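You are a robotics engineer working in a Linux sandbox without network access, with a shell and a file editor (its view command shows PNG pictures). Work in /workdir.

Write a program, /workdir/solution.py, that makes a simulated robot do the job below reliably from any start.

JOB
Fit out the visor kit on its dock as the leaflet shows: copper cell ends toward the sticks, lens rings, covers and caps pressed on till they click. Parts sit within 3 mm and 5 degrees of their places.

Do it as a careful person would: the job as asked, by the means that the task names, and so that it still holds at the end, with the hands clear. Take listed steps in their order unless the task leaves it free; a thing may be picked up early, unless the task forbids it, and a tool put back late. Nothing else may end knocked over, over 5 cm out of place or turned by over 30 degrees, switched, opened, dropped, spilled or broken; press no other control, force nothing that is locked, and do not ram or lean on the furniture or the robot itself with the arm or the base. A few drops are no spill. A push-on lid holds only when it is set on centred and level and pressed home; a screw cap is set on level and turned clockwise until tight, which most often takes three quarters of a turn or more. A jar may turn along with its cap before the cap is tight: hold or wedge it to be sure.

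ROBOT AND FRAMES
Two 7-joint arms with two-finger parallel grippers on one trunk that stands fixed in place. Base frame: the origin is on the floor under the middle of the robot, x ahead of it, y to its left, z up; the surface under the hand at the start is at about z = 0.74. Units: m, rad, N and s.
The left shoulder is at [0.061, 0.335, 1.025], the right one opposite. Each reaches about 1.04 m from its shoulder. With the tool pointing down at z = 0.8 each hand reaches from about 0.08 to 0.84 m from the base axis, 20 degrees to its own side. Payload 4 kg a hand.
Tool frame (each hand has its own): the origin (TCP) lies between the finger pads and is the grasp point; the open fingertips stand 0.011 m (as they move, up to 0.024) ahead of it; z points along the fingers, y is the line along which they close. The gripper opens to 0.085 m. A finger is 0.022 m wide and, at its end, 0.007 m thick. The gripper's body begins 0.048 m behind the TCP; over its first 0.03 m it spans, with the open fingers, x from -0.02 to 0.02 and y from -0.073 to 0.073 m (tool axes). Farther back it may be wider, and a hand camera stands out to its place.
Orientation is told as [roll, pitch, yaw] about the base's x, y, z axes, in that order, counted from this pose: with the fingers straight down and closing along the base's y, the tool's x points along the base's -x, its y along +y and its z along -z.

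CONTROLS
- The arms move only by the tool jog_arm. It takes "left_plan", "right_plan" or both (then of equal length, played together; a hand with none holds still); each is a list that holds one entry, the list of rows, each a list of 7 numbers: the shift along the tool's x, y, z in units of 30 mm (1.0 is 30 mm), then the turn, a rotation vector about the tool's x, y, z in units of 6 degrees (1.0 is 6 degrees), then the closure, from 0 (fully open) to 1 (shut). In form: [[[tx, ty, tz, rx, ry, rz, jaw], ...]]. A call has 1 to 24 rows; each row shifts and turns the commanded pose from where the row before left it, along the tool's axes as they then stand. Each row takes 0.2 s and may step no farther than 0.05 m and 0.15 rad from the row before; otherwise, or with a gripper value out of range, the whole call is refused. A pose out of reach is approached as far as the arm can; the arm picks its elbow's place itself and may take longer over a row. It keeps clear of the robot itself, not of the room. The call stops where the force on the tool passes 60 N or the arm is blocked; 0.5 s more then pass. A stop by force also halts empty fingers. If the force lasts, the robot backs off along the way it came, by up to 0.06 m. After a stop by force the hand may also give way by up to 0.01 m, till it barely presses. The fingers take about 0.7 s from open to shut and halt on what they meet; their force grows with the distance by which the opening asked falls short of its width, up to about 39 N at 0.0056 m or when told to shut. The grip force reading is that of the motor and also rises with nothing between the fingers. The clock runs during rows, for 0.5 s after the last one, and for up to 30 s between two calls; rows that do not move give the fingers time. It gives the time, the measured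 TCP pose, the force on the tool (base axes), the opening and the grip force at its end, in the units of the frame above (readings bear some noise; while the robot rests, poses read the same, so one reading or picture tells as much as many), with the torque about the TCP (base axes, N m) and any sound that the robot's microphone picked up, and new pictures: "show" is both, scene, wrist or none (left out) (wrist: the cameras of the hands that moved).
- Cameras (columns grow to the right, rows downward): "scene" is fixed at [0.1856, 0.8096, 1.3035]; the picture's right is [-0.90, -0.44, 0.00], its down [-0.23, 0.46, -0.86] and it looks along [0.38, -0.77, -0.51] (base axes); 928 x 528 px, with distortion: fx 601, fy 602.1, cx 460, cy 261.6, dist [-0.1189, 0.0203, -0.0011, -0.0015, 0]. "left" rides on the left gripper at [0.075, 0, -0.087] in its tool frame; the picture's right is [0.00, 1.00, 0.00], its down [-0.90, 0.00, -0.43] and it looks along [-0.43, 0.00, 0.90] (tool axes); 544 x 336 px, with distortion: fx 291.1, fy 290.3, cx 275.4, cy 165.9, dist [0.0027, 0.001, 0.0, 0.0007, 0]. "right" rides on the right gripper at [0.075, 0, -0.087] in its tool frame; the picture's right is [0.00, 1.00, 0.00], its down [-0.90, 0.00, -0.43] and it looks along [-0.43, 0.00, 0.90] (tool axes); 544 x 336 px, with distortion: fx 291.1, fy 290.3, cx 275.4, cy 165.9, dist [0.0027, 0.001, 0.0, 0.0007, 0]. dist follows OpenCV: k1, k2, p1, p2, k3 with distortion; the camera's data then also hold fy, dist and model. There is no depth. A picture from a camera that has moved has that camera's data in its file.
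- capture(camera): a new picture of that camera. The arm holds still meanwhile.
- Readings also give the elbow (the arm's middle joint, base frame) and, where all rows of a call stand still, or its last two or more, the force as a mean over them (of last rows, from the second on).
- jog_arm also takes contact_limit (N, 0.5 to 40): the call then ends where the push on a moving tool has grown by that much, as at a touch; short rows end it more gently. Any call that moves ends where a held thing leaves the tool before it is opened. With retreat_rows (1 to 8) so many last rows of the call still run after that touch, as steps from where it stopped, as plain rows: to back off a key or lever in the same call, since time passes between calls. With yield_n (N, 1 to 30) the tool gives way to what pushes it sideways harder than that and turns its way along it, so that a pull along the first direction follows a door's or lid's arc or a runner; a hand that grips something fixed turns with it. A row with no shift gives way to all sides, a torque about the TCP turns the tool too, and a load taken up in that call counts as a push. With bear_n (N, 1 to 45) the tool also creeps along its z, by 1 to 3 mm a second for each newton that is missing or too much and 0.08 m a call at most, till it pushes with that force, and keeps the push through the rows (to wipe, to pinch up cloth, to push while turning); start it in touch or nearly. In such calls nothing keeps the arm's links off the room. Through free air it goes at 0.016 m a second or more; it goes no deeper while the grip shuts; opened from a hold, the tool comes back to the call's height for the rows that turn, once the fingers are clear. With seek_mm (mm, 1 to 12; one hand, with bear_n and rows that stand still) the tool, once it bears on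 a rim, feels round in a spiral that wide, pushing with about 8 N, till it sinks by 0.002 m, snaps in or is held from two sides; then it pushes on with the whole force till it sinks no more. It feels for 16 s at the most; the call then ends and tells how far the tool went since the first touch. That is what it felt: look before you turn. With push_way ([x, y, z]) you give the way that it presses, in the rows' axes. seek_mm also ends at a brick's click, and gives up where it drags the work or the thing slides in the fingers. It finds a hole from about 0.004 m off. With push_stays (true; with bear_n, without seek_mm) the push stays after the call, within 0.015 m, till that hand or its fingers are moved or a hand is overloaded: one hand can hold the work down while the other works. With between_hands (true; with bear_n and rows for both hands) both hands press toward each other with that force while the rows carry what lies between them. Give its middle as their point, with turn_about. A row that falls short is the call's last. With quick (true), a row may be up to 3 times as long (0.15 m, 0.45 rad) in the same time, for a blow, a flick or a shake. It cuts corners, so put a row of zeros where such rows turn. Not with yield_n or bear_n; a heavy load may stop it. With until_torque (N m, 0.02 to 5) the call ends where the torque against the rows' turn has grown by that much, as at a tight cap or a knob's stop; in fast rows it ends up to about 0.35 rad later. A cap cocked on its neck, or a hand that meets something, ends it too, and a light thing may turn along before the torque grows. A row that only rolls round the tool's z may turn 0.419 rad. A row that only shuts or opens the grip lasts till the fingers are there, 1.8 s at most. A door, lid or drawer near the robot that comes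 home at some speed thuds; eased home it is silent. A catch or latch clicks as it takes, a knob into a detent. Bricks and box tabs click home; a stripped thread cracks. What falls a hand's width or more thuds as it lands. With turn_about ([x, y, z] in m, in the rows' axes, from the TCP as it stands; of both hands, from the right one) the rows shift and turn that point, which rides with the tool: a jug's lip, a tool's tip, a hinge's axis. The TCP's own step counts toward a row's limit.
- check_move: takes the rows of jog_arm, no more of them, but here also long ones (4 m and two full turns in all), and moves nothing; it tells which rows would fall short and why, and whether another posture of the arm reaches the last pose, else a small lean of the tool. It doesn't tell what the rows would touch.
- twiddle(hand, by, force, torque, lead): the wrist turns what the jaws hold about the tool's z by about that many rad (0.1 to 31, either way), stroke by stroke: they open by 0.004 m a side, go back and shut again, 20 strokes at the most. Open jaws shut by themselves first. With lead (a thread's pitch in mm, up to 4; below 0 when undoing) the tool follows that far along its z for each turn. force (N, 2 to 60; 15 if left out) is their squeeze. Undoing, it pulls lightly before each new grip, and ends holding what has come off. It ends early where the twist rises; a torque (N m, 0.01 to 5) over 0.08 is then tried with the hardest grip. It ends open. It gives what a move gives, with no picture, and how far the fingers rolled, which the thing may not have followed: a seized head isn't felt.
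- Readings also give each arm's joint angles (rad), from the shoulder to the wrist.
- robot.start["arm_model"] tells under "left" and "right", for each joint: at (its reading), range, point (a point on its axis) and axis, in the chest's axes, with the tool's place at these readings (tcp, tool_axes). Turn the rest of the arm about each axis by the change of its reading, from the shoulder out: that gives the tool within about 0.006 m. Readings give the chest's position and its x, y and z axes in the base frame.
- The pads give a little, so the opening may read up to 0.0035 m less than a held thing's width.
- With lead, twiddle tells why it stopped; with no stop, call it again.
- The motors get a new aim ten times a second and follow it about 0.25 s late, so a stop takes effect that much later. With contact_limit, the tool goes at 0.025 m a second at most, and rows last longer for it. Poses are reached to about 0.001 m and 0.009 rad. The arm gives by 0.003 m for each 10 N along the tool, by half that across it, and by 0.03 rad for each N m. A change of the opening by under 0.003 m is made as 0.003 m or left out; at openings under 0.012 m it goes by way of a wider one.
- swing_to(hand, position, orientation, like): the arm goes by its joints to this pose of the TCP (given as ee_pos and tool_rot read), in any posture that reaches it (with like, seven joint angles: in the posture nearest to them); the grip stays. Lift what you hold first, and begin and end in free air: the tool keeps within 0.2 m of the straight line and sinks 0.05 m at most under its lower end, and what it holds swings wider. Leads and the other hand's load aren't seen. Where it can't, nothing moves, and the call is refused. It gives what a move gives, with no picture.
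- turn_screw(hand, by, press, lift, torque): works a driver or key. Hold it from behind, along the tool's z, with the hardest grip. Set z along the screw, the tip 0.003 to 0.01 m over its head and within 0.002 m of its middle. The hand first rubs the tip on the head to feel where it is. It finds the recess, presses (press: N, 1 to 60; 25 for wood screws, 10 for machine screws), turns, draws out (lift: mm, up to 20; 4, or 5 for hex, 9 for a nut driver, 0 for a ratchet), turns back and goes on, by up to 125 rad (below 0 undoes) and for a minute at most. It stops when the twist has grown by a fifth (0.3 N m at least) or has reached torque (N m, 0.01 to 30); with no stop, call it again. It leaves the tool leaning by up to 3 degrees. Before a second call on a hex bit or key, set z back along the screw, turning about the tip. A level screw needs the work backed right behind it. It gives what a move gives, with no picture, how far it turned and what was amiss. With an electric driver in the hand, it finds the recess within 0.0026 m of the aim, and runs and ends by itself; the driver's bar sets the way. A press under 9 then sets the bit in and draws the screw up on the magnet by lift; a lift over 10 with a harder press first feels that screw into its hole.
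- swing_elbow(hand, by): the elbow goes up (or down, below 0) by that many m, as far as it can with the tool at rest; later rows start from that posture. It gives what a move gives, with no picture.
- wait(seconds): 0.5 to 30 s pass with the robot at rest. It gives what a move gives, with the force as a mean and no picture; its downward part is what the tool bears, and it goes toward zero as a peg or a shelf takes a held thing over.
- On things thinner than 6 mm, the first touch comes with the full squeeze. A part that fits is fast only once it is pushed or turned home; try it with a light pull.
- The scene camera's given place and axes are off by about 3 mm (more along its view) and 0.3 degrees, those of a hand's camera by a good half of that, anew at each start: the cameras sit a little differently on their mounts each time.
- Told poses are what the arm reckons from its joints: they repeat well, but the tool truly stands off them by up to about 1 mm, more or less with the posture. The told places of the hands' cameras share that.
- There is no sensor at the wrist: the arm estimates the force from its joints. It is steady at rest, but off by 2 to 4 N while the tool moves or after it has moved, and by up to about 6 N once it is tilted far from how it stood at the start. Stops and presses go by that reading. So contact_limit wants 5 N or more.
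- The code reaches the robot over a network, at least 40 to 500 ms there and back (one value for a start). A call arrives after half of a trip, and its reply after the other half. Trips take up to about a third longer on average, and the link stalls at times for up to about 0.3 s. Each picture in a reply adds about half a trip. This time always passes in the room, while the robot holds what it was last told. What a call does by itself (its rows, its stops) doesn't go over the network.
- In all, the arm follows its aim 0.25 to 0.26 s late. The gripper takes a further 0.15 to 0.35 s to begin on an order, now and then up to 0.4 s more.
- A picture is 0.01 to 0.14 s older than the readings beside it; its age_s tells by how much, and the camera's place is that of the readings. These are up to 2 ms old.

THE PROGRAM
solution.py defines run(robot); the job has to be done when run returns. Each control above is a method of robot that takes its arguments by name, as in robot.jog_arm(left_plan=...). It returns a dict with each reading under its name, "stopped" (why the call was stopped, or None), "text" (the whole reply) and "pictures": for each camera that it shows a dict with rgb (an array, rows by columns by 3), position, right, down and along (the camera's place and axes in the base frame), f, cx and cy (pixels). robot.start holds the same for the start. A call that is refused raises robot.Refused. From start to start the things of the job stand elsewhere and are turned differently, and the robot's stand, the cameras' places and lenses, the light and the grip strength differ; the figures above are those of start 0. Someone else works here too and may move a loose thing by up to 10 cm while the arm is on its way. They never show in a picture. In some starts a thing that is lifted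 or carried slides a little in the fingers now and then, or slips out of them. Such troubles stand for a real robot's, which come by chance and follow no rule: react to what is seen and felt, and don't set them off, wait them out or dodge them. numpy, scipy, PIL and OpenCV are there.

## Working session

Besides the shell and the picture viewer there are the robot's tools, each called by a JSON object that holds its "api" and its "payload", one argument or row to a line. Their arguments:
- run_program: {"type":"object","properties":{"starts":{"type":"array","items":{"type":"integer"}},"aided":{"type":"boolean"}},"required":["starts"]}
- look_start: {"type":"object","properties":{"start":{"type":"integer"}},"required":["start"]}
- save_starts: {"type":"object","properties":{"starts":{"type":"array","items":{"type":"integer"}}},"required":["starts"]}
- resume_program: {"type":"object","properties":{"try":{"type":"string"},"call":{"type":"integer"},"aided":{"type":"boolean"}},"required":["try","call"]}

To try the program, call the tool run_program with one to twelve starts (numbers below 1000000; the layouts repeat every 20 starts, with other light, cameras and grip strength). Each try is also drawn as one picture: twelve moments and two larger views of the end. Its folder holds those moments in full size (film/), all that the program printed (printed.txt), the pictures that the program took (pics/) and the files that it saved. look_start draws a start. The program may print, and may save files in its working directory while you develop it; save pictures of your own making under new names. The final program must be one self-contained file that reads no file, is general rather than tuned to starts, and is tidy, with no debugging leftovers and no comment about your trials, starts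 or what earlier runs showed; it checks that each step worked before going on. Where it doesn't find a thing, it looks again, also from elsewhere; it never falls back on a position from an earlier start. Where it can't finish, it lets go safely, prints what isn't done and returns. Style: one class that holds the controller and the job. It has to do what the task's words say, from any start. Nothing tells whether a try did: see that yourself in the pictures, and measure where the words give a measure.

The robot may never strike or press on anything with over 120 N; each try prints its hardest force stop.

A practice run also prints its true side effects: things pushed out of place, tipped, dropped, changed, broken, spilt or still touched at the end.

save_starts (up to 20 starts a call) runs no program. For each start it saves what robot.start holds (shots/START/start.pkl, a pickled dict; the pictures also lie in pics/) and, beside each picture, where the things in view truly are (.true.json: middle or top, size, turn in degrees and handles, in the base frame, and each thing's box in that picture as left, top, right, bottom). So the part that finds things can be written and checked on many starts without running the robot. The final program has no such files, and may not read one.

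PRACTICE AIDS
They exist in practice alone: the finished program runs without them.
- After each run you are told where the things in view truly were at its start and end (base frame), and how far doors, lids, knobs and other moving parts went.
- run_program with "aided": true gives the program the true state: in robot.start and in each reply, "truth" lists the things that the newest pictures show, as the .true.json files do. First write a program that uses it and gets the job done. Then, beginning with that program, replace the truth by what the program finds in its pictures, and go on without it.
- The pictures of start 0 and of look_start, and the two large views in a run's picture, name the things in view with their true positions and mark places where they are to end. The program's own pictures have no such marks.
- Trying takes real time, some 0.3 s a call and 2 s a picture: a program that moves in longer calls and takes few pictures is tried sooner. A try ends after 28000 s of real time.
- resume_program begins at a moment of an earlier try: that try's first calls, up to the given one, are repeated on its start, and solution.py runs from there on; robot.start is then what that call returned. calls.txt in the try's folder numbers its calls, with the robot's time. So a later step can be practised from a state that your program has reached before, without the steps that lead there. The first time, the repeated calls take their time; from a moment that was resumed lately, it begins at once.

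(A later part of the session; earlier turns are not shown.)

```bash
cd /workdir && cat src/a_head.py && cat src/c_geo.py
```

```text
"""Fits out the visor kit on its dock.

Every part has a small solid model. The models are found in the hand cameras' pictures, fitted
to the edges seen there, and used to plan grips that touch nothing else.
"""
from collections import Counter
from functools import lru_cache
from itertools import product
from types import SimpleNamespace as Record

import cv2
import numpy as np
from scipy.spatial import ConvexHull
from scipy.spatial.transform import Rotation

MM = 0.001
UP = np.array([0.0, 0.0, 1.0])


def unit(v):
    return v / np.maximum(np.linalg.norm(v, axis=-1, keepdims=True), 1e-12)


def turn(vector):
    return Rotation.from_rotvec(vector).as_matrix()


def turn_vector(matrix):
    return Rotation.from_matrix(matrix[:3, :3]).as_rotvec()


def frame(position=(0, 0, 0), axes=np.eye(3)):
    pose = np.eye(4)
    pose[:3, :3], pose[:3, 3] = axes[:3, :3], position
    return pose


def inverse(pose):
    return frame(-pose[:3, 3] @ pose[:3, :3], pose.T)


def carry(pose, points):
    return points @ pose[:3, :3].T + pose[:3, 3]


def outline(half_x, half_y, radius, spacing):
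    """Evenly spaced points of a rounded rectangle, and their outward normals."""
    angles = np.radians(np.repeat(np.arange(4) * 90, 16) + np.tile(np.linspace(0, 90, 16), 4))
    normals = np.c_[np.cos(angles), np.sin(angles)]
    corners = np.repeat([(1, 1), (-1, 1), (-1, -1), (1, -1)], 16, axis=0)
    points = corners * (half_x - radius, half_y - radius) + radius * normals
    path = np.c_[points, normals][[*range(64), 0]]
    length = np.r_[0, np.cumsum(np.linalg.norm(np.diff(path[:, :2], axis=0), axis=1) + 1e-12)]
    count = 4 * max(2, round(length[-1] / spacing / 4))
    at = (np.arange(count) + 0.5) * length[-1] / count
    even = np.stack([np.interp(at, length, column) for column in path.T], axis=1)
    return even[:, :2], unit(even[:, 2:]), points, angles


def side_distances(prisms, points):
    """Signed distance of points to each prism's outline, seen from above."""
    x, y, half_x, half_y, radius = prisms.T[1:6]
    dx = np.abs(points[..., :1] - x) - half_x + radius
    dy = np.abs(points[..., 1:2] - y) - half_y + radius
    return np.hypot(np.maximum(dx, 0), np.maximum(dy, 0)) + np.minimum(np.maximum(dx, dy), 0) - radius


def prism_distances(prisms, points):
    """Signed distance of points to each prism."""
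    low, high, foot, head = prisms.T[6:]
    side = side_distances(prisms, points)
    under, over = low - points[..., 2:], points[..., 2:] - high
    end = np.maximum(under, over)
    box = np.hypot(np.maximum(side, 0), np.maximum(end, 0)) + np.minimum(np.maximum(side, end), 0)
    return np.maximum(box, (side + np.maximum(under + foot, over + head)) * 0.707)


def model_distance(model, points):
    """Signed distance of points, given in the model's frame, to its surface."""
    each = prism_distances(model.body, points)
    distance = each[..., 0]
    for k in range(1, len(model.body)):
        solid = model.body[k, 0] == SOLID
        distance = np.minimum(distance, each[..., k]) if solid else np.maximum(distance, -each[..., k])
    return distance


def prism_edges(prism, spacing):
    """Points on a prism's edges, as rows of place, tangent, the two faces' normals, and sharp or not."""
    role, x, y, half_x, half_y, radius, low, high, foot, head = prism
    loops = [(head, high, 90, 45), (0, high - head, 45, 0)] if head else [(0, high, 90, 0)]
    if role != MARK:
        loops += [(0, low + foot, 0, -45), (foot, low, -45, -90)] if foot else [(0, low, 0, -90 * role)]
    for inset, z, *slopes in loops:
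        grow = -inset * role
        flat, out, _, _ = outline(half_x + grow, half_y + grow, max(radius + grow, 0), spacing)
        ones = np.ones((len(flat), 1))
        faces = [np.c_[out * role * np.cos(s), ones * np.sin(s)] for s in np.radians(slopes)]
        sharp = abs(slopes[0] - slopes[1]) == 90
        yield np.c_[flat + (x, y), ones * z, -out[:, 1], out[:, 0], ones * 0, *faces, ones * sharp]
    if role == SOLID:
        _, _, flat, angles = outline(half_x, half_y, radius, spacing)
        ones = np.ones((len(flat), 1))
        limits = angles[::16].repeat(16)
        turned = [np.clip(angles + d, limits, limits + np.pi / 2) for d in np.radians([-3, 3])]
        faces = [np.c_[np.cos(a), np.sin(a), ones * 0] for a in turned]
        for z in np.arange(low + foot + spacing / 2, high - head, spacing):
            yield np.c_[flat + (x, y), ones * z, ones * UP, *faces, ones * 0]


def build_model(rows):
    prisms = np.array([(row[0], *(np.array(row[2:]) * MM)) for row in rows])
    body = prisms[np.isin(prisms[:, 0], (SOLID, POCKET))]
    low, high = body[:, 6].min(), body[:, 7].max()
    pockets = body[:, 0] == POCKET
    body[pockets, 6] -= 5 * MM * (body[pockets, 6] <= low)
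    body[pockets, 7] += 5 * MM * (body[pockets, 7] >= prisms[0, 7] - 0.5 * MM)
    body[pockets, 8:] = 0
    spacing = np.clip(prisms[0, 3:5].sum() / 22, 1.5 * MM, 5 * MM)
    spacing = max(spacing, prisms[0, 3] / 40)
    edges = np.vstack([loop for prism in prisms if prism[0] != PAINT for loop in prism_edges(prism, spacing)])
    model = Record(prisms=prisms, body=body, colours=[row[1] for row in rows], middle=UP * (low + high) / 2,
                   edges=edges, half=np.r_[np.max(np.abs(body[:, 1:3]) + body[:, 3:5], axis=0), (high - low) / 2])
    model.members = [(model, np.eye(4))]
    return model


MODELS = {kind: build_model(rows) for kind, rows in PRISMS.items()}


def moved_edges(edges, pose):
    ways = edges[:, 3:12].reshape(-1, 3) @ pose[:3, :3].T
    return np.c_[carry(pose, edges[:, :3]), ways.reshape(-1, 9), edges[:, 12]]


def joined(things):
    """One model of several things that move as one, in the first one's frame."""
    members = [(thing.model, inverse(things[0].pose) @ thing.pose) for thing in things]
    edges = np.vstack([moved_edges(model.edges, place) for model, place in members])
    return Record(members=members, edges=edges, middle=things[0].model.middle)


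def squeezed(model, way, width):
    """The outer edges of a soft round part that is squeezed to a width along one of its own directions."""
    edges = model.edges[np.hypot(*model.edges[:, :2].T) > model.half[0] / 2]
    edges[:, :3] -= np.outer(edges[:, :3] @ way, way) * max(1 - width / (2 * model.half[0]), 0)
    return Record(members=[], edges=edges, middle=model.middle)


def distance_to(things, points, within=0.03):
    """Each point's distance to the nearest of the things, capped."""
    nearest = np.full(len(points), within)
    for thing in things:
        local = carry(inverse(thing.pose), points)
        near = (np.abs(local - thing.model.middle) < thing.model.half + within).all(axis=1)
        if near.any():
            nearest[near] = np.minimum(nearest[near], model_distance(thing.model, local[near]))
    return nearest


def fingertip(opening):
    """How far the fingertips stand ahead of the TCP."""
    return np.sqrt(0.0575 ** 2 - (opening / 2 - 0.0057) ** 2) - 0.0327


def finger_boxes(opening):
    """Both fingers as boxes in the tool frame, (low corner, high corner) each; the pads come first."""
    y, tip = opening / 2, fingertip(opening)
    return np.array([((-x, min(y * side, (y + out) * side), tip - top), (x, max(y * side, (y + out) * side), tip - end))
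                     for x, out, top, end in ((0.011, 0.0066, 0.0375, 0), (0.0075, 0.013, 0.045, 0.007),
                                              (0.0135, 0.022, 0.045, 0.034), (0.0135, 0.032, 0.07, 0.041))
                     for side in (1, -1)])


def wire_box(low, high, spacing):
    axes = [np.linspace(a, b, int(np.ceil((b - a) / spacing)) + 1) for a, b in zip(low, high)]
    points = np.stack(np.meshgrid(*axes), axis=-1).reshape(-1, 3)
    return points[((points == low) | (points == high)).sum(axis=1) >= 2]


@lru_cache(maxsize=None)
def hand_points(opening):
    """Points on the hand in the tool frame, and the room that each should be left."""
    boxes = finger_boxes(opening)
    rim = outline(0.011, 0.01875, 0.005, 0.004)[0] + (0, fingertip(opening) - 0.01875)
    pads = [np.insert(rim, 1, y, axis=1) for y in boxes[:2, :, 1].ravel()]
    links = [wire_box(*box, 0.006) for box in boxes[2:]]
    body = [wire_box(low, high, 0.012) for low, high in np.array([
        ((-20, -68, -100), (20, 68, -52)), ((58, -25, -122), (107, 25, -77)),
        ((-56, -38, -135), (58, 38, -75)), ((-45, -45, -300), (45, 45, -135))]) * MM]
    points = np.vstack(pads + links + body)
    return points, np.interp(points[:, 2], (-0.075, -0.04), (6 * MM, 0))


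def wrist_of(tool):
    return tool[:3, 3] - WRIST_TO_TOOL * tool[:3, 2]


def arm_angles(hand, tool, slack=0.0):
    """The joint angles that give a tool pose with the elbow up; None if the arm would be strained or cramped.

    Cramped is also a wrist that could come out straight, and flip over, as the elbow wanders."""
    side, upper, lower = HANDS[hand], 0.4208, 0.3144
    x, y, z = arm = wrist_of(tool) - SHOULDERS[hand]
    bend = np.arccos(np.clip((arm @ arm - upper ** 2 - lower ** 2) / (2 * upper * lower), -1, 1))
    splay = np.arctan2(lower * np.sin(bend), upper + lower * np.cos(bend))
    heading, lean = np.arctan2(y, x), np.arctan2(np.hypot(x, y), z) - splay
    ch, sh, cf, sf = np.cos(heading), np.sin(heading), np.cos(lean + bend), np.sin(lean + bend)
    wrist = np.array([[ch * cf, sh * cf, -sf], [-sh, ch, 0], [ch * sf, sh * sf, cf]]) @ tool[:3, :3] * (-1, -1, 1)
    angles = np.array([-side * heading, lean, 0, bend, side * np.arctan2(wrist[1, 2], wrist[0, 2]),
                       np.arccos(np.clip(wrist[2, 2], -1, 1)), side * np.arctan2(wrist[2, 1], -wrist[2, 0])])
    least_kink = np.arccos(np.clip(arm @ tool[:3, 2] / np.sqrt(arm @ arm), -1, 1)) - (bend - splay)
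    room = min(*(angles - JOINT_LOWS), *(JOINT_HIGHS - angles), least_kink - 0.26,
               4 * (np.hypot(*wrist_of(tool)[:2]) - 0.3))
    return angles if room > -slack else None


def between(start, end, twist=None, stride=0.04):
    """Poses on the straight way from start to end, each within one row of the one before.

    twist tells roughly how far, and so which way round, the tool is to roll."""
    change = start[:3, :3].T @ end[:3, :3]
    swing = unit(np.cross(UP, change[:, 2])) * np.arccos(np.clip(change[2, 2], -1, 1))
    roll = turn_vector(turn(-swing) @ change)[2]
    if twist is not None:
        roll += 2 * np.pi * round((twist - roll) / (2 * np.pi))
    shift = end[:3, 3] - start[:3, 3]
    count = int(max(np.linalg.norm(shift) / stride, np.hypot(roll, np.linalg.norm(swing)) / 0.135)) + 1
    return [frame(start[:3, 3] + t * shift, start[:3, :3] @ turn(swing * t) @ turn(UP * roll * t))
            for t in np.arange(1, count + 1) / count]


def shifted(pose, shift):
    return frame(pose[:3, 3] + shift, pose)


def tilt_of(axis):
    return np.arccos(np.clip(axis[2], -1, 1))


def way_out(tool):
    """The upward direction in which fingers leave a part without brushing it."""
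    return unit(UP - tool[:3, 1] * tool[2, 1])


def is_near(pose, other):
    change = inverse(pose) @ other
    return np.linalg.norm(change[:3, 3]) < 0.03 and np.linalg.norm(turn_vector(change)) < 0.6


def project(view, points):
    """Pixel places of points of the base frame."""
    local = (points - view.pose[:3, 3]) @ view.pose[:3, :3]
    x, y = np.moveaxis(local[..., :2] / np.maximum(local[..., 2:], 0.01), -1, 0)
    k1, k2, p1, p2 = view.dist[:4]
    r2 = x * x + y * y
    radial = 1 + k1 * np.minimum(r2, 2) + k2 * np.minimum(r2, 2) ** 2
    return np.stack([x * radial + 2 * p1 * x * y + p2 * (r2 + 2 * x * x),
                     y * radial + p1 * (r2 + 2 * y * y) + 2 * p2 * x * y], axis=-1) * view.focal + view.centre


def sample(image, pixels):
    grid = pixels.astype(np.float32)
    return cv2.remap(image, grid[..., 0], grid[..., 1], cv2.INTER_LINEAR, borderMode=cv2.BORDER_REPLICATE)


def in_sight(view, points, things, margin=1.2 * MM):
    """Which points are in the picture, and hidden neither by the fingers nor by the things."""
    pixels = project(view, points)
    seen = ((pixels > 4) & (pixels < np.array(view.image.shape[1::-1]) - 5)).all(axis=-1)
    eye = view.pose[:3, 3]
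    if view.fingers is not None:
        to_tool = inverse(view.tool)
        start = carry(to_tool, eye)
        rays = (carry(to_tool, points) - start)[:, None, None]
        hits = (view.fingers + np.array([[-margin], [margin]]) - start) / np.where(rays == 0, 1e-9, rays)
        enter, leave = hits.min(axis=2).max(axis=2), hits.max(axis=2).min(axis=2)
        seen &= ~((enter < leave) & (enter < 1)).any(axis=1)
    steps = np.geomspace(2 * MM, 0.13, 20)[:, None]
    rays = points[seen, None] + unit(eye - points[seen])[:, None] * steps
    seen[seen] = distance_to(things, rays.reshape(-1, 3), 0.0).reshape(-1, len(steps)).min(axis=1) > -0.25 * MM
    return seen


def visible_edges(view, model, pose, things=()):
    """The model's edge points that should show in the view."""
    edges = model.edges
    to_eye = carry(inverse(pose), view.pose[:3, 3]) - edges[:, :3]
    first, second = ((edges[:, k:k + 3] * to_eye).sum(axis=1) > 0 for k in (6, 9))
    edges = edges[(first != second) | (first & (edges[:, 12] > 0))]
    own = [Record(model=member, pose=pose @ place) for member, place in model.members]
    return edges[in_sight(view, carry(pose, edges[:, :3]), [*own, *things, *view.load])]


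def find_edges(view, points, tangents, reach):
    """Looks across each projected edge: its pixel normal, the offset of the edge seen, its strength."""
    pixels = project(view, points)
    along = unit(project(view, points + 0.2 * MM * tangents) - pixels)
    across = along[:, ::-1] * (1, -1)
    offsets = np.arange(-2 * np.ceil(reach) - 3, 2 * np.ceil(reach) + 4) / 2
    line = pixels[:, None] + offsets[:, None] * across[:, None]
    profile = sum(sample(view.image, line + k * along[:, None]) for k in (-1.2, 0, 1.2)) / 3
    slope = np.linalg.norm(profile[:, 2:] - profile[:, :-2], axis=-1)
    before, here, after = slope[:, :-2], slope[:, 1:-1], slope[:, 2:]
    merit = np.sqrt(here) * ((here >= before) & (here > after)) * np.exp(-(offsets[2:-2] / reach) ** 2)
    best = np.arange(len(points)), merit.argmax(axis=1)
    shift = (after[best] - before[best]) / np.maximum(2 * here[best] - before[best] - after[best], 1e-6) / 4
    strength = np.clip(here[best] / (4 * view.noise + 0.03 * profile.mean(axis=(1, 2))) - 0.5, 0, 1) * (merit[best] > 0)
    return across, offsets[2:-2][best[1]] + np.clip(shift, -0.25, 0.25), strength


def edge_rows(view, pose, edges, reach, pivot):
    """How each edge's pixel offset answers to a shift and a turn about the pivot, the offsets, their weights."""
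    points = carry(pose, edges[:, :3])
    across, offset, strength = find_edges(view, points, edges[:, 3:6] @ pose[:3, :3].T, reach)
    moved = project(view, points[:, None] + 0.1 * MM * np.eye(3)) - project(view, points)[:, None]
    by_shift = np.einsum("nkj,nj->nk", moved, across) / (0.1 * MM)
    return np.c_[by_shift, np.cross(points - pivot, by_shift)], offset, strength


def fit_pose(model, pose, views, spread, reaches=(6, 4, 3, 2, 1.5, 1.5), things=(), prior=None):
    """Moves the model onto the edges seen. spread: how far it may shift and turn along the base axes.

    Returns the pose and the share of its edges that were found, each direction counting alike."""
    prior = pose if prior is None else prior
    stiffness = np.diag(1 / np.array(spread, float) ** 2)
    for count, reach in enumerate(reaches):
        if count % 2 == 0:
            shown = [(view, visible_edges(view, model, pose, things)) for view in views]
        pivot = carry(pose, model.middle)
        rows = [edge_rows(view, pose, edges, reach, pivot) for view, edges in shown if len(edges)]
        if not rows:
            return pose, 0.0
        jacobian, offset, strength = (np.concatenate(column) for column in zip(*rows))
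        back = np.r_[carry(prior, model.middle) - pivot, turn_vector(prior[:3, :3] @ pose[:3, :3].T)]
        step = np.zeros(6)
        for scale in (reach, reach / 2, reach / 3):
            weight = strength / (1 + ((offset - jacobian @ step) / scale) ** 2) ** 2 / max(scale, 1) ** 2
            step = np.linalg.solve(jacobian.T * weight @ jacobian + stiffness,
                                   jacobian.T @ (weight * offset) + stiffness @ back)
        pose = frame(pivot + step[:3], turn(step[3:])) @ frame(-pivot) @ pose
    found = strength * (np.abs(offset - jacobian @ step) < 0.9)
    ways = np.concatenate([np.abs(edges[:, 3:6]).argmax(axis=1) for _, edges in shown])
    shares = [found[ways == way].mean() for way in range(3) if np.mean(ways == way) > 0.12]
    return pose, np.prod(shares) ** (1 / len(shares))


def best_fit(fits):
    """The one of several pairs of pose and score that scores highest."""
    return max(fits, key=lambda fit: fit[1])


CAMERA_IN_TOOL = frame((0.075, 0, -0.0872), turn([0, -0.44472, 0]) @ turn([0, 0, np.pi / 2]))


def make_view(picture, opening=None, mount=CAMERA_IN_TOOL):
    """A picture with its camera; a hand's camera also with the tool's pose and the fingers."""
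    raw = picture["rgb"].astype(np.float32)
    image = cv2.GaussianBlur(raw, (0, 0), 0.7)
    axes = Rotation.from_matrix(np.array([picture[k] for k in ("right", "down", "along")]).T).as_matrix()
    tool = frame(picture["position"], axes) @ inverse(CAMERA_IN_TOOL)
    red, green, blue = np.log(image + 4).transpose(2, 0, 1)
    light = np.log(image.mean(axis=2) + 4)
    return Record(image=image, pose=tool @ mount, tool=tool, load=[],
                  shades=np.dstack([red - green, blue - green, light - np.float32(np.percentile(light, 85))]),
                  noise=0.6 * np.median(np.linalg.norm(np.diff(image, axis=1), axis=-1)),
                  focal=np.array([picture["f"], picture.get("fy", picture["f"])]),
                  centre=np.array([picture["cx"], picture["cy"]]), dist=picture.get("dist", np.zeros(5)),
                  fingers=None if opening is None else finger_boxes(opening))
```

```bash
cd /workdir && cat src/b_models.py src/d_parts.py
```

```text
TABLE_TOP = 0.74
LEAFLET_WIDTH, LEAFLET_LEAN = 0.42, 0.47
WIDE_OPEN = 0.0853
HANDS = {"left": 1, "right": -1}
OTHER_HAND = {"left": "right", "right": "left"}
SHOULDERS = {hand: np.array([0.06, 0.33 * side, 1.025]) for hand, side in HANDS.items()}
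WRIST_TO_TOOL = 0.3095
ELBOW_RADIUS = 0.065
JOINT_LOWS = np.array([-2, -0.1, -1, 0.25, -1.9, 0.3, -2.75])
JOINT_HIGHS = np.array([2, 2, 1, 2.38, 1.9, 1.92, 2.75])
POINTING_DOWN = np.diag([-1.0, 1.0, -1.0])

# A model is a list of upright prisms, in mm from the middle of the thing's foot: (role, colour,
# x, y, half width, half length, corner radius, bottom, top, chamfer below, chamfer above).
SOLID, POCKET, MARK, PAINT = 1, -1, 0, 2
BAYS = ((0, 22, 89.3, 47.1), (0, -53, 36, 11), (-130, 0, 21.2, 66.2), (130, 0, 21.2, 66.2))
PRISMS = {
    "board": [(SOLID, "wood", 0, 0, 370, 150, 0, 0, 9, 0, 0),
              *[(SOLID, "wood", x + side, y, half, 3, 0, 9, top, 0, 0) for x in (-325, 325) for y in (-1.6, -37.6)
                for side, half, top in ((0, 11, 13.9), (-9.25, 1.75, 20.5), (9.25, 1.75, 20.5))]],
    "dock": [(SOLID, "dark", 0, 0, 164.8, 78, 0, 0, 23, 1.3, 0),
             *[(POCKET, "dark", *bay, 0, 13, 23, 0, 0) for bay in BAYS],
             *[(MARK, "gold", x + d, y, 1.9, 1.9, 1.9, 13.8, 13.8, 0, 0) for x, y, _, _ in BAYS for d in (-6, 6)]],
    "visor": [(SOLID, "white", 0, 0, 88.1, 46.1, 22.5, 0, 54.3, 7, 0),
              (POCKET, "grey", 0, 0, 84.3, 42.4, 18.6, 45, 54.3, 0, 0),
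              *[(SOLID, "dark", x, 2, 23.8, 23.8, 23.8, 46.4, 47, 0, 0) for x in (-32, 32)],
              *[(SOLID, "dark", x, 2, 20, 20, 20, 47, 56, 0, 0) for x in (-32, 32)],
              (PAINT, "orange", 0, -27, 7, 7, 7, 45, 45, 0, 0)],
    "pad": [(SOLID, "foam", 0, 0, 88, 46, 22.6, 8, 25.5, 0, 3.6),
            (SOLID, "foam", 0, 0, 83.3, 41.8, 17.2, 0, 8, 0, 0),
            (POCKET, "foam", 0, 0, 73.1, 31.2, 7.2, 0, 25.5, 0, 2.5),
            (MARK, "orange", 0, -38.4, 15, 7.4, 0, 25.2, 25.2, 0, 0),
            (PAINT, "orange", 0, -45, 14, 1, 0, 12, 24, 0, 0)],
    "wand": [(SOLID, "white", 0, 0, 19.85, 64.8, 8.1, 0, 20.1, 3.8, 0.3),
             (SOLID, "dark", 0, -28, 10.6, 28.8, 4, 21, 25.6, 0, 2),
             (POCKET, "dark", 0, -28, 8.7, 26.7, 0, 7.5, 25.6, 0, 0),
             (MARK, "dark", 0, 42, 8.8, 8.8, 8.8, 20.9, 20.9, 0, 0),
             *[(MARK, "dark", x, 18, 3.8, 3.8, 3.8, 20.9, 20.9, 0, 0) for x in (-8, 8)],
             (SOLID, "steel", 0, 42, 2.9, 2.9, 2.9, 22, 30.5, 0, 0)],
    "cell": [(SOLID, "green", 0, 0, 6.8, 6.8, 6.8, 0, 32.7, 0, 0),
             (SOLID, "orange", 0, 0, 6.9, 6.9, 6.9, 32.7, 48.6, 0, 0)],
    "cover": [(SOLID, "grey", 0, 0, 13.9, 32, 5.2, 0, 11.9, 0, 1.2),
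              (MARK, "grey", 0, 0, 12.8, 30.9, 4.1, 11.8, 11.8, 0, 0),
              (MARK, "grey", 0, 0, 13.9, 32, 5.2, 10.7, 10.7, 0, 0),
              (POCKET, "grey", 0, 0, 11.4, 29.5, 2.7, 0, 9.5, 0, 0)],
    "cap": [(SOLID, "teal", 0, 0, 9.25, 9.25, 9.25, 0, 13.5, 0.7, 1.45),
            (MARK, "teal", 0, 0, 7.8, 7.8, 7.8, 13.5, 13.5, 0, 0),
            (POCKET, "teal", 0, 0, 3.2, 3.2, 3.2, 0, 10, 0, 0)],
    "ring": [(SOLID, "tint", 0, 0, 24.4, 24.4, 24.4, 0, 13.5, 0, 0.9),
             (POCKET, "glass", 0, 0, 17.3, 17.3, 17.3, 0, 13.5, 0, 0),
             (POCKET, "glass", 0, 0, 20.4, 20.4, 20.4, 0, 10.5, 0, 0)],
    "pack": [(SOLID, "yellow", 0, 0, 34.9, 10, 4.2, 0, 48.5, 3, 1.5),
             *[(MARK, "dot", x, 0, 1.3, 1.3, 1.3, 48.7, 48.7, 0, 0) for x in (-12, -4, 4, 12)]],
    "jaws": [(SOLID, "dark", 0, 18.6, 10.9, 30, 5.1, *z, 0.01, 0.01) for z in ((42.62, 49.27), (-49.27, -42.62))],
    "slab": [(SOLID, "grey", 0, 0, 2000, 2000, 0, -500, 0, 0, 0)],
    "leaflet": [(SOLID, "grey", 0, 71, 215, 80, 0, -5, 305, 0, 0)],
    "hand": [(SOLID, "dark", 20, 0, 90, 75, 40, -20, 450, 0, 0)],
}
ROUND = ("cell", "cap", "ring")

# How a colour shows, as the logarithms of red over green, blue over green and brightness over
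# the picture's white: (middle, leeway).
COLOURS = {
    "blue": ((-0.47, 0.55, -0.45), (0.42, 0.22, 0.9)), "red": ((0.75, 0, -0.6), (0.4, 0.25, 0.9)),
    "teal": ((-1.05, 0.07, -0.5), (0.45, 0.22, 0.9)), "green": ((-0.68, -0.28, -0.6), (0.32, 0.2, 0.9)),
    "orange": ((0.32, -0.72, -0.4), (0.22, 0.4, 0.9)), "yellow": ((0.06, -0.83, -0.2), (0.18, 0.33, 0.9)),
    "wood": ((0.03, -0.17, -0.2), (0.16, 0.13, 0.6)), "white": ((-0.11, 0.06, 0.15), (0.2, 0.17, 0.45)),
    "grey": ((-0.18, 0.12, -0.5), (0.2, 0.17, 0.42)), "dark": ((-0.18, 0.15, -1.25), (0.28, 0.22, 0.6)),
    "foam": ((-0.16, 0.13, -0.95), (0.28, 0.22, 0.6)),
}

# How far a fit may shift (m) and turn (rad) a thing along the base's axes.
LOOSE = (0.005, 0.005, 0.005, 0.1, 0.1, 0.1)
LEVEL = (0.005, 0.005, 0.0003, 0.003, 0.003, 0.15)
SEATED = (0.002, 0.002, 0.001, 0.01, 0.01, 0.02)
FLUSH = (0.001, 0.001, 0.00002, 0.0001, 0.0001, 0.02)

# The same along the tool's axes, for a part that sits as it was gripped and for one that has slid.
GRIPPED = (0.002, 0.0003, 0.0006, 0.01, 0.02, 0.02)
SLID = (0.0005, 0.0003, 0.004, 0.02, 0.1, 0.03)

# How things may lie, as turns in degrees: the ways to expect, and those left by a fall.
FLAT, OVER, ON_SIDE, ON_END = (0, 0, 0), (180, 0, 0), (-90, 0, 0), (0, 90, 0)
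USUAL = {"cell": [ON_SIDE], "cap": [FLAT, ON_SIDE, OVER], "pack": [FLAT, ON_SIDE, ON_END]}
FALLEN = {"cell": [FLAT, OVER], "ring": [OVER, ON_SIDE], "cover": [OVER, ON_END], "pad": [OVER],
          "wand": [ON_END, (0, -90, 0), OVER]}
LEANING = [tuple(np.multiply(axis, angle)) for axis in ((1, 0, 0), (0, 1, 0)) for angle in (45, -45, 135, -135)]
ATTITUDES = [FLAT, OVER, ON_SIDE, ON_END, (90, 0, 0), (0, -90, 0), *LEANING]

# By how many degrees a part may be tipped and set down; it falls the rest of the way by itself.
TIPPING = {"pack": (90, 82), "pad": (112, 105), "other": (90, 82, 72, 62, 53)}

# By how many degrees a part that can only be gripped by its top and foot is leant, to topple onto its foot.
TOPPLING = 36

# Dark spots that tell a part's ends apart: their places in mm, and which way their face looks.
SPOTS = {"cap": ([(0, 0, 0)], -1), "pack": ([(x, 0, 48.5) for x in (-12, -4, 4, 12)], 1)}

# The least score of a match that is worth a closer look, that counts as a find, and that needs no further search.
FAINT, FOUND, SURE = 0.2, 0.3, 0.55

# How many moves and retries one step of the leaflet may take.
ATTEMPTS = 16

# Rounds of pictures over the table: (lean of the tool, the camera's x, its y for the left hand and the right).
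SWEEPS = [(0.4, (0.52, 0.72), (0.1, 0.36), (-0.09, -0.31)),
          (0.3, (0.44, 0.64), (0.2, 0.46), (0.0, -0.24)),
          (0.55, (0.58, 0.76), (0.0, 0.28), (-0.17, -0.34))]

# Where a part is gripped as it normally lies, in mm: (x, y, height of the fingertips,
# direction of closing in degrees, width, how much that grip is disliked).
GRIPS = {
    "visor": [(x, 2, 48.3, 0, 40, 0) for x in (-32, 32)],
    "pad": [(0, -38.5, 12, 90, 15, 0), (0, 38.5, 12, 90, 15, 0), (80.5, 0, 11, 0, 15, 0.6), (-80.5, 0, 11, 0, 15, 0.6)],
    "wand": [(0, y, 12, 0, 40, abs(y) / 100) for y in (-10, -25, -38, -50)] + [(0, -14, 21, 0, 21, 4)],
    "cell": [(0, y, 4.2, 0, 14, abs(y) / 25) for y in (0, -7, 7, -14, 14)]
            + [(x, 0, 2, 90, 49, 1.5 + abs(x) / 5) for x in (0, -6, 6)],
    "cover": [(0, y, 2.5, 0, 28, abs(y) / 25) for y in (0, -7, 7, -14, 14)] + [(0, 0, 2.5, 90, 64, 1)],
    "cap": [(side * np.sin(np.radians(angle)), -side * np.cos(np.radians(angle)), 3, angle, 19, abs(side) / 4)
            for angle in range(0, 180, 15) for side in (0, -4, 4)],
    "ring": [(0, 0, 3, angle, 49, 0) for angle in range(0, 180, 15)],
    "pack": [(x, 0, z, 90, 20, abs(x) / 30 + (z - 30) / 20) for x in (0, -12, 12) for z in (30, 37)]
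            + [(0, 0, 28, 0, 70, 0.4)],
}

# The leaflet's steps: (part, the kind of thing that takes it, the seats on that in mm,
# how deep it goes in, whether it clicks).
STEPS = [
    ("visor", "dock", [(0, 22, 13.5)], 10, False),
    ("blue ring", "visor", [(-32, 2, 49.2)], 8, True),
    ("red ring", "visor", [(32, 2, 49.2)], 8, True),
    ("pad", "visor", [(0, 0, 46.3)], 10, False),
    ("wand", "dock", [(-130, 0, 13.5), (130, 0, 13.5)], 10, False),
    ("cell", "wand", [(0, -28, 19.4)], 12, False),
    ("cover", "wand", [(0, -28, 20.2)], 6, True),
    ("cap", "wand", [(0, 42, 23.4)], 7, True),
    ("pack", "dock", [(0, -53, 13.5)], 10, False),
]


def new_thing(name, pose=None):
    kind = name.split()[-1]
    return Record(name=name, kind=kind, model=MODELS[kind], pose=pose, seat=None, local=None,
                  handled=False, troubles=0, rejections=0)


def own_up(kind):
    """The part's own axis that points up once it is fitted."""
    return np.array([0.0, -1.0, 0.0]) if kind == "cell" else UP


def middle_of(thing, pose=None):
    return carry(thing.pose if pose is None else pose, thing.model.middle)


def spun(thing, pose, vector):
    """A pose turned about the thing's middle."""
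    middle = middle_of(thing, pose)
    return frame(middle, turn(vector)) @ frame(-middle) @ pose


def lies_to_roll(part, pose):
    return part.kind in ROUND and abs(pose[2, 2]) < 0.707


def unrolled(part, pose):
    """A round part on its side, rolled about its axis till its y points down."""
    if not lies_to_roll(part, pose):
        return pose
    across = unit(np.cross(pose[:3, 2], UP))
    return frame(pose[:3, 3], np.c_[across, np.cross(pose[:3, 2], across), pose[:3, 2]])


def resting_frame(part, pose):
    """The frame under the part's middle whose z is its axis nearest to the vertical; the pad only ever lies flat."""
    k = 2 if part.kind == "pad" else np.abs(pose[2, :3]).argmax()
    up = np.eye(3)[k] * np.sign(pose[2, k])
    across = np.eye(3)[int(k == 0)]
    axes = np.c_[across, np.cross(up, across), up]
    return pose @ frame(part.model.middle - up * part.model.half[k], axes)


def is_upright(part):
    return resting_frame(part, part.pose)[:3, 2] @ part.pose[:3, :3] @ own_up(part.kind) > 0.5


def levelled(part, pose, floor):
    """The pose turned till the part stands level, and set on a floor of that height."""
    up = resting_frame(part, pose)[:3, 2]
    pose = spun(part, pose, unit(np.cross(up, UP)) * tilt_of(up))
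    return shifted(pose, UP * (floor - resting_frame(part, pose)[2, 3]))


def fallen_grips(part, rest):
    """Where a part that isn't upright is gripped, in the form of GRIPS; rest is its resting frame."""
    if part.kind == "pad":
        yield from ((x, y, floor, *grip) for x, y, _, *grip in GRIPS["pad"] for floor in (4, 7))
    points = carry(inverse(rest), part.model.edges[:, :3]) / MM
    is_round, rolls = part.kind in ROUND, lies_to_roll(part, part.pose)
    floor = max(2, points[:, 2].max() / 2 - 8 if rolls else points[:, 2].max() - 18)
    for angle in range(0, 180, 15 if is_round and not rolls else 90):
        across, along = turn(UP * np.radians(angle)).T[:2]
        by_top_and_foot = abs(own_up(part.kind) @ rest[:3, :3] @ across) > 0.5
        length = np.ptp(points @ along)
        for aside in (0, -0.2, 0.2) if length > 60 else (0,):
            pinched = points[(np.abs(points @ along - aside * length) < 11) & (points[:, 2] > floor)] @ across
            if len(pinched) and 5 < np.ptp(pinched) < 75 and not (by_top_and_foot and is_round):
                x, y, _ = along * aside * length + across * (pinched.min() + pinched.max()) / 2
                dislike = 0.7 - np.ptp(pinched) / 100 + 2 * abs(aside) + 2 * by_top_and_foot
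                yield from ((x, y, floor + lift, angle, np.ptp(pinched), dislike + lift / 4) for lift in (0, 2.5))


def grips_on(part):
    """Ways to hold the part as it lies: (dislike, the tool's pose in the part's frame, width)."""
    rest = inverse(part.pose) @ resting_frame(part, part.pose)
    sites = GRIPS[part.kind] if is_upright(part) else fallen_grips(part, rest)
    is_level = part.pose[2, :3] @ own_up(part.kind) > 0.9
    pitches = (0, 10, 20, 30, 40) if is_level else (0, 10, 20, 28, 34, 41, 49, 56)
    for (x, y, floor, angle, width, dislike), flip, pitch in product(sites, (0, 180), {*pitches, *-np.array(pitches)}):
        lean = np.radians(pitch)
        axes = turn(UP * np.radians(angle + 90 + flip)) @ POINTING_DOWN @ turn([0, lean, 0])
        pinch = np.array([x, y, floor + 8 * abs(np.sin(lean)) + 6 * np.cos(lean) + 5]) * MM
        yield dislike, rest @ frame(pinch - axes[:, 2] * (fingertip(width * MM) - 0.011), axes), width * MM


def seated_poses(kind, place):
    """The poses, in its host's frame, that a part may take at a seat."""
    if kind == "cell":
        return [frame(np.array(place) * MM, turn([-np.pi / 2, 0, 0])) @ frame(-MODELS[kind].middle)]
    step = 15 if kind in ROUND else 180 if kind in ("cover", "pack") else 360
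    return [frame(np.array(place) * MM, turn(UP * np.radians(angle))) for angle in range(0, 360, step)]


def nearest_seated(part):
    """Of the poses that the part's seat allows, the one nearest to how it lies there."""
    return min(part.seat.poses, key=lambda pose: np.abs(pose - part.local).sum())


def seat_error(part, pose, seat):
    """How far a pose is from a seat: the shift in the host's frame, and the angle."""
    local = inverse(seat.host.pose) @ pose
    shift = middle_of(part, local) - middle_of(part, seat.poses[0])
    if part.kind in ROUND:
        return shift, np.arccos(np.clip(local[:3, 2] @ seat.poses[0][:3, 2], -1, 1))
    return shift, min(np.linalg.norm(turn_vector(inverse(goal) @ local)) for goal in seat.poses)


def needs_pressing(seat):
    return seat.clicks or seat.name == "cell"


def lies_in(part, pose, seat):
    """Whether a part at that pose lies in the seat, so that at most a press is still needed."""
    shift, angle = seat_error(part, pose, seat)
    height, lean = (seat.depth, 10) if needs_pressing(seat) else (3 * MM, 5)
    return np.hypot(*shift[:2]) < 3 * MM and abs(shift[2]) < height and angle < np.radians(lean)
```

```bash
cd /workdir && cat src/e_find.py
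```

```text
@lru_cache(maxsize=None)
def top_view(name, attitude):
    """A thing as it shows from above in an attitude: its points with their colours, and its outline."""
    model, axes = new_thing(name).model, turn(np.radians(attitude))
    half = np.abs(axes) @ model.half
    step = max(1.5 * MM, half[:2].max() / 36)
    x, y = (np.arange(-np.ceil(h / step) - 1, np.ceil(h / step) + 2) * step for h in half[:2])
    grid = np.stack(np.meshgrid(x, y, np.linspace(half[2], -half[2], 60), indexing="ij"), axis=-1)
    inside = model_distance(model, grid @ axes + model.middle) < 0
    covered = inside.any(axis=-1)
    tops = np.take_along_axis(grid, inside.argmax(axis=-1)[..., None, None], axis=2)[:, :, 0]
    touched = prism_distances(model.prisms, tops[covered] @ axes + model.middle) < 1.2 * MM
    labels = np.array([name.split()[0] if colour == "tint" else colour for colour in model.colours])
    colours = labels[len(labels) - 1 - touched[:, ::-1].argmax(axis=1)]
    blurred = cv2.GaussianBlur(covered.astype(np.float32), (0, 0), 1, borderType=cv2.BORDER_CONSTANT)
    rim = covered & (cv2.erode(covered.astype(np.uint8), None) == 0)
    outward = unit(-np.stack(np.gradient(blurred), axis=-1)[rim])
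    return Record(lying=frame(UP * half[2], axes) @ frame(-model.middle), size=half[:2].max(),
                  points=tops[covered] + UP * half[2], colours=colours, height=np.median(tops[covered, 2]) + half[2],
                  rim=tops[rim, :2] + outward * step / 2, outward=outward)


def likeness(shades, colour):
    middle, leeway = np.array(COLOURS[colour], np.float32)
    return 1 / (1 + (((shades - middle) / leeway) ** 2).sum(axis=-1) ** 2)


def floor_height(things, points, ceiling=np.inf):
    """The height of the highest level surface under each point and under the ceiling there."""
    height, ceiling = np.full(points.shape[:-1], TABLE_TOP), np.broadcast_to(ceiling, points.shape[:-1])
    for thing in (thing for thing in things if thing.pose[2, 2] > 0.9):
        local = (points[..., :2] - thing.pose[:2, 3]) @ thing.pose[:2, :2]
        near = (np.abs(local) < thing.model.half[:2]).all(axis=-1)
        top = np.full(near.sum(), -1.0)
        for prism, inside in zip(thing.model.body, side_distances(thing.model.body, local[near]).T < 0):
            top[inside & (prism[7] >= top)] = prism[7] if prism[0] == SOLID else prism[6] if prism[6] > 0 else -1
        top += local[near] @ thing.pose[2, :2] + thing.pose[2, 3]
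        height[near] = np.maximum(height[near], top * (top < ceiling[near]))
    return height


def open_pixels(view, covers):
    """A mask of the picture without its border, the fingers, their load and the covering things."""
    mask = np.ones(view.image.shape[:2], np.uint8)
    blocks = [carry(view.tool, np.array(list(product(*box.T)))) for box in view.fingers]
    for points in blocks + [carry(load.pose, load.model.edges[:, :3]) for load in view.load]:
        cv2.fillConvexPoly(mask, cv2.convexHull(project(view, points).astype(np.int32)), 0)
    mask = cv2.erode(mask, np.ones((11, 11)), borderValue=0)
    for thing in covers:
        cv2.fillConvexPoly(mask, cv2.convexHull(project(view, carry(thing.pose, thing.model.edges[:, :3])).astype(np.int32)), 0)
    return mask.astype(np.float32)


def evidence(views, points, colours, covers=()):
    """Maps over a grid of points: the contrast in four directions, then each colour's likeness."""
    total, weights = np.zeros((4 + len(colours), *points.shape[:2]), np.float32), np.full(points.shape[:2], 1e-3)
    for view in views:
        pixels = project(view, points)
        weight = sample(open_pixels(view, covers), pixels) * unit(view.pose[:3, 3] - points)[..., 2].clip(0) ** 4
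        rows, columns = np.nonzero(weight)
        if not len(rows):
            continue
        window = np.s_[rows.min():rows.max() + 1, columns.min():columns.max() + 1]
        shades = sample(view.shades, pixels[window])
        maps = [np.linalg.norm(np.roll(shades, way, (0, 1)) - np.roll(shades, np.negative(way), (0, 1)), axis=-1)
                for way in ((1, 0), (1, 1), (0, 1), (-1, 1))]
        maps = [np.minimum(contrast / 0.3, 1) for contrast in maps] + [likeness(shades, colour) for colour in colours]
        total[:, *window] += weight[window] * maps
        weights[window] += weight[window]
    return (total / weights).astype(np.float32)


def spaced(rows, count):
    return rows[np.random.default_rng(0).permutation(len(rows))[:count]]


def telling_colours(look):
    """The colours that cover enough of a top view to be seen, with their points and weights."""
    shares = {colour: np.mean(look.colours == colour) for colour in COLOURS}
    weights = {colour: share ** 0.5 for colour, share in shares.items() if share > 0.01}
    return [(colour, look.points[look.colours == colour], weight / sum(weights.values())) for colour, weight in weights.items()]


def table_grid(step):
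    return np.stack(np.meshgrid(np.arange(0.2, 1.05, step), np.arange(-0.72, 0.72, step), TABLE_TOP, indexing="ij"), axis=-1)[:, :, 0]


def likely_boards(views):
    """Poses in which the board's outline has much wood just inside it and little just outside."""
    step = 4 * MM
    grid, size = table_grid(step), 2 * MODELS["board"].half[:2] / step
    wood = evidence(views, grid + UP * 9 * MM, ["wood"])[4] ** 2
    peaks = []
    for angle in np.arange(-12, 12, 0.6):
        kernel = np.zeros((231, 231), np.float32)
        for grow, value in ((6, -1), (0, 1), (-8, 0.1)):
            corners = cv2.boxPoints(((115, 115), tuple(size - 1 + grow), -angle))
            cv2.fillConvexPoly(kernel, np.rint(corners * 16).astype(int), value, shift=4)
        contrast = cv2.filter2D(wood, -1, kernel, borderType=cv2.BORDER_CONSTANT)
        place = grid.reshape(-1, 3)[contrast.argmax()]
        peaks.append((contrast.max(), frame(place, turn(UP * np.radians(angle - 90)))))
    return [pose for _, pose in sorted(peaks, key=lambda peak: -peak[0])[:10]]


def find_leaflet(board, views):
    """The pose behind the board in which the leaflet's outline has warm paper inside it and cooler table outside."""
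    half, heights = LEAFLET_WIDTH / 2, np.linspace(0.008, 0.1, 16)
    rims = np.array([[(side * (half + out), 0, z) for side in (1, -1) for z in heights]
                     + [(x, 0, -out) for x in np.linspace(-0.9, 0.9, 16) * half] for out in (-3 * MM, 3 * MM)])
    places = product(np.arange(-70, 71, 2) * MM, np.arange(166, 192, 3) * MM, np.radians(np.arange(-6, 7)))
    poses = [board.pose @ frame((x, y, 0), turn(UP * yaw) @ turn([-LEAFLET_LEAN, 0, 0])) for x, y, yaw in places]
    inner, outer = np.stack([carry(pose, rims) for pose in poses], axis=1)
    contrast = np.zeros(len(poses))
    for view in views:
        warmth, shown = view.shades[..., 0] - view.shades[..., 1], open_pixels(view, [])
        inside, outside = project(view, inner), project(view, outer)
        contrast += (np.clip(sample(warmth, inside) - sample(warmth, outside), -0.1, 0.1) * sample(shown, inside)).sum(axis=1)
    return poses[contrast.argmax()]


def likely_poses(name, attitude, views, supports, covers, allowed, count):
    """The best matches of a top view on the supports, at points for which allowed holds: (score, pose) each."""
    look = top_view(name, attitude)
    step = np.clip(look.size / 14, 2 * MM, 5 * MM)
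    border = int(1.5 * look.size / step) + 2
    grid = table_grid(step)
    grid[..., 2] = floor_height(supports, grid)
    tops = np.dstack([grid[..., :2], cv2.blur(grid[..., 2], (5, 5)) + look.height])
    patches = telling_colours(look)
    maps = evidence(views, tops, [colour for colour, _, _ in patches], covers)
    maps = np.pad(maps, ((0, 0), (border, border), (border, border)))
    promising = cv2.blur(maps[4:].max(axis=0), (border, border))[border:-border, border:-border] > 0.02
    rows, columns = np.nonzero(promising & allowed(grid))
    if not len(rows):
        return []
    top, left = rows.min(), columns.min()
    grid = grid[top:rows.max() + 1, left:columns.max() + 1]

    def mean_at(layers, places):
        cells = np.rint(places / step).astype(int) + border + (top, left)
        return sum(maps[k, i:i + grid.shape[0], j:j + grid.shape[1]] for k, (i, j) in zip(layers, cells)) / len(cells)

    is_disc = new_thing(name).kind in ROUND and attitude in (FLAT, OVER)
    samples = 30 + int(look.size / step)
    outward, rim = spaced(look.outward, samples), spaced(look.rim, samples)
    best, yaws = np.zeros(grid.shape[:2]), np.zeros(grid.shape[:2])
    for yaw in [0] if is_disc else np.arange(0, 2 * np.pi, min(1.3 * step / look.size, 0.3)):
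        spin = turn(UP * yaw)[:2, :2].T
        ways = np.rint((np.arctan2(outward[:, 1], outward[:, 0]) + yaw) / (np.pi / 4)).astype(int) % 4
        colour = sum(weight * mean_at([4 + k] * samples, spaced(points, samples // 2)[:, :2] @ spin)
                     for k, (_, points, weight) in enumerate(patches))
        score = colour * (0.2 + 0.8 * mean_at(ways, rim @ spin))
        yaws[score > best] = yaw
        best = np.maximum(best, score)
    best *= allowed(grid)
    peaks = []
    for _ in range(count):
        cell = np.unravel_index(best.argmax(), best.shape)
        peaks.append((best[cell], frame(grid[cell], turn(UP * yaws[cell])) @ look.lying))
        best[np.linalg.norm(grid - grid[cell], axis=-1) < 0.7 * look.size] = 0
    return peaks


def colour_match(thing, pose, views, others):
    """How well the pictures show the thing's colours where the pose puts them."""
    pose = unrolled(thing, pose)
    attitude = max(ATTITUDES, key=lambda way: turn(np.radians(way))[2] @ pose[2, :3])
    look = top_view(thing.name, attitude)
    total = weights = 0.0
    for colour, points, weight in telling_colours(look):
        points = carry(pose @ inverse(look.lying), spaced(points, 40))
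        shown = [(view, points[in_sight(view, points + UP * MM, others)]) for view in views]
        found = [likeness(sample(view.shades, project(view, seen)[None])[0], colour) for view, seen in shown if len(seen)]
        if sum(map(len, found)) > 4:
            total, weights = total + weight * np.log(np.concatenate(found).mean() + 0.01), weights + weight
    return np.exp(total / weights) if weights else 0.0


def spot_evidence(part, pose, views):
    """How clearly the part's dark spots show where the pose puts them; below zero if they are missing."""
    places, way = SPOTS[part.kind]
    spots = np.array(places) * MM
    total = 0.0
    for view in views:
        middles, *sides = (carry(pose, spots + (0, y * MM, 0)) for y in (0, -5.5, 5.5))
        facing = way * pose[:3, 2] @ unit(view.pose[:3, 3] - middles[0])
        if facing > 0.3 and in_sight(view, middles, []).all():
            wobble = np.array(list(product((-1, 0, 1), repeat=2)))[:, None] * 1.2
            light = [sample(view.shades, project(view, points) + wobble)[..., 2] for points in (middles, *sides)]
            depth = (np.minimum(light[1], light[2]).mean(axis=0) - light[0]).mean(axis=1).max()
            total += facing * np.clip(depth - 0.12, -0.12, 0.12)
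    return total


def right_way_round(part, pose, views):
    """The pose, or the pose turned end over end if the part's spots speak for that."""
    if part.kind not in SPOTS:
        return pose
    flipped = unrolled(part, spun(part, pose, pose[:3, 0] * np.pi))
    return flipped if spot_evidence(part, flipped, views) > spot_evidence(part, pose, views) + 0.02 else pose


def settle(part, pose, floor, nudge):
    """The pose in which the part rests at that place, with its weight nudged aside; floor gives heights."""
    free = np.outer(pose[:2, 2], pose[:2, 2]) if lies_to_roll(part, pose) else np.eye(2)
    for _ in range(3):
        middle, points = middle_of(part, pose), carry(pose, part.model.edges[:, :3])
        faces = ConvexHull(np.c_[points[:, :2] - middle[:2], floor(points) - points[:, 2]]).equations
        faces = faces[faces[:, 2] >= min(0.6, faces[:, 2].max())]
        planes = -faces[:, (0, 1, 3)] / faces[:, 2:3]
        plane = planes[(planes @ (*free @ nudge, 1)).argmin()]
        along_x, along_y = free @ plane[:2]
        pose = shifted(spun(part, pose, [along_y, -along_x, 0]), UP * plane[2])
    return unrolled(part, pose)
```

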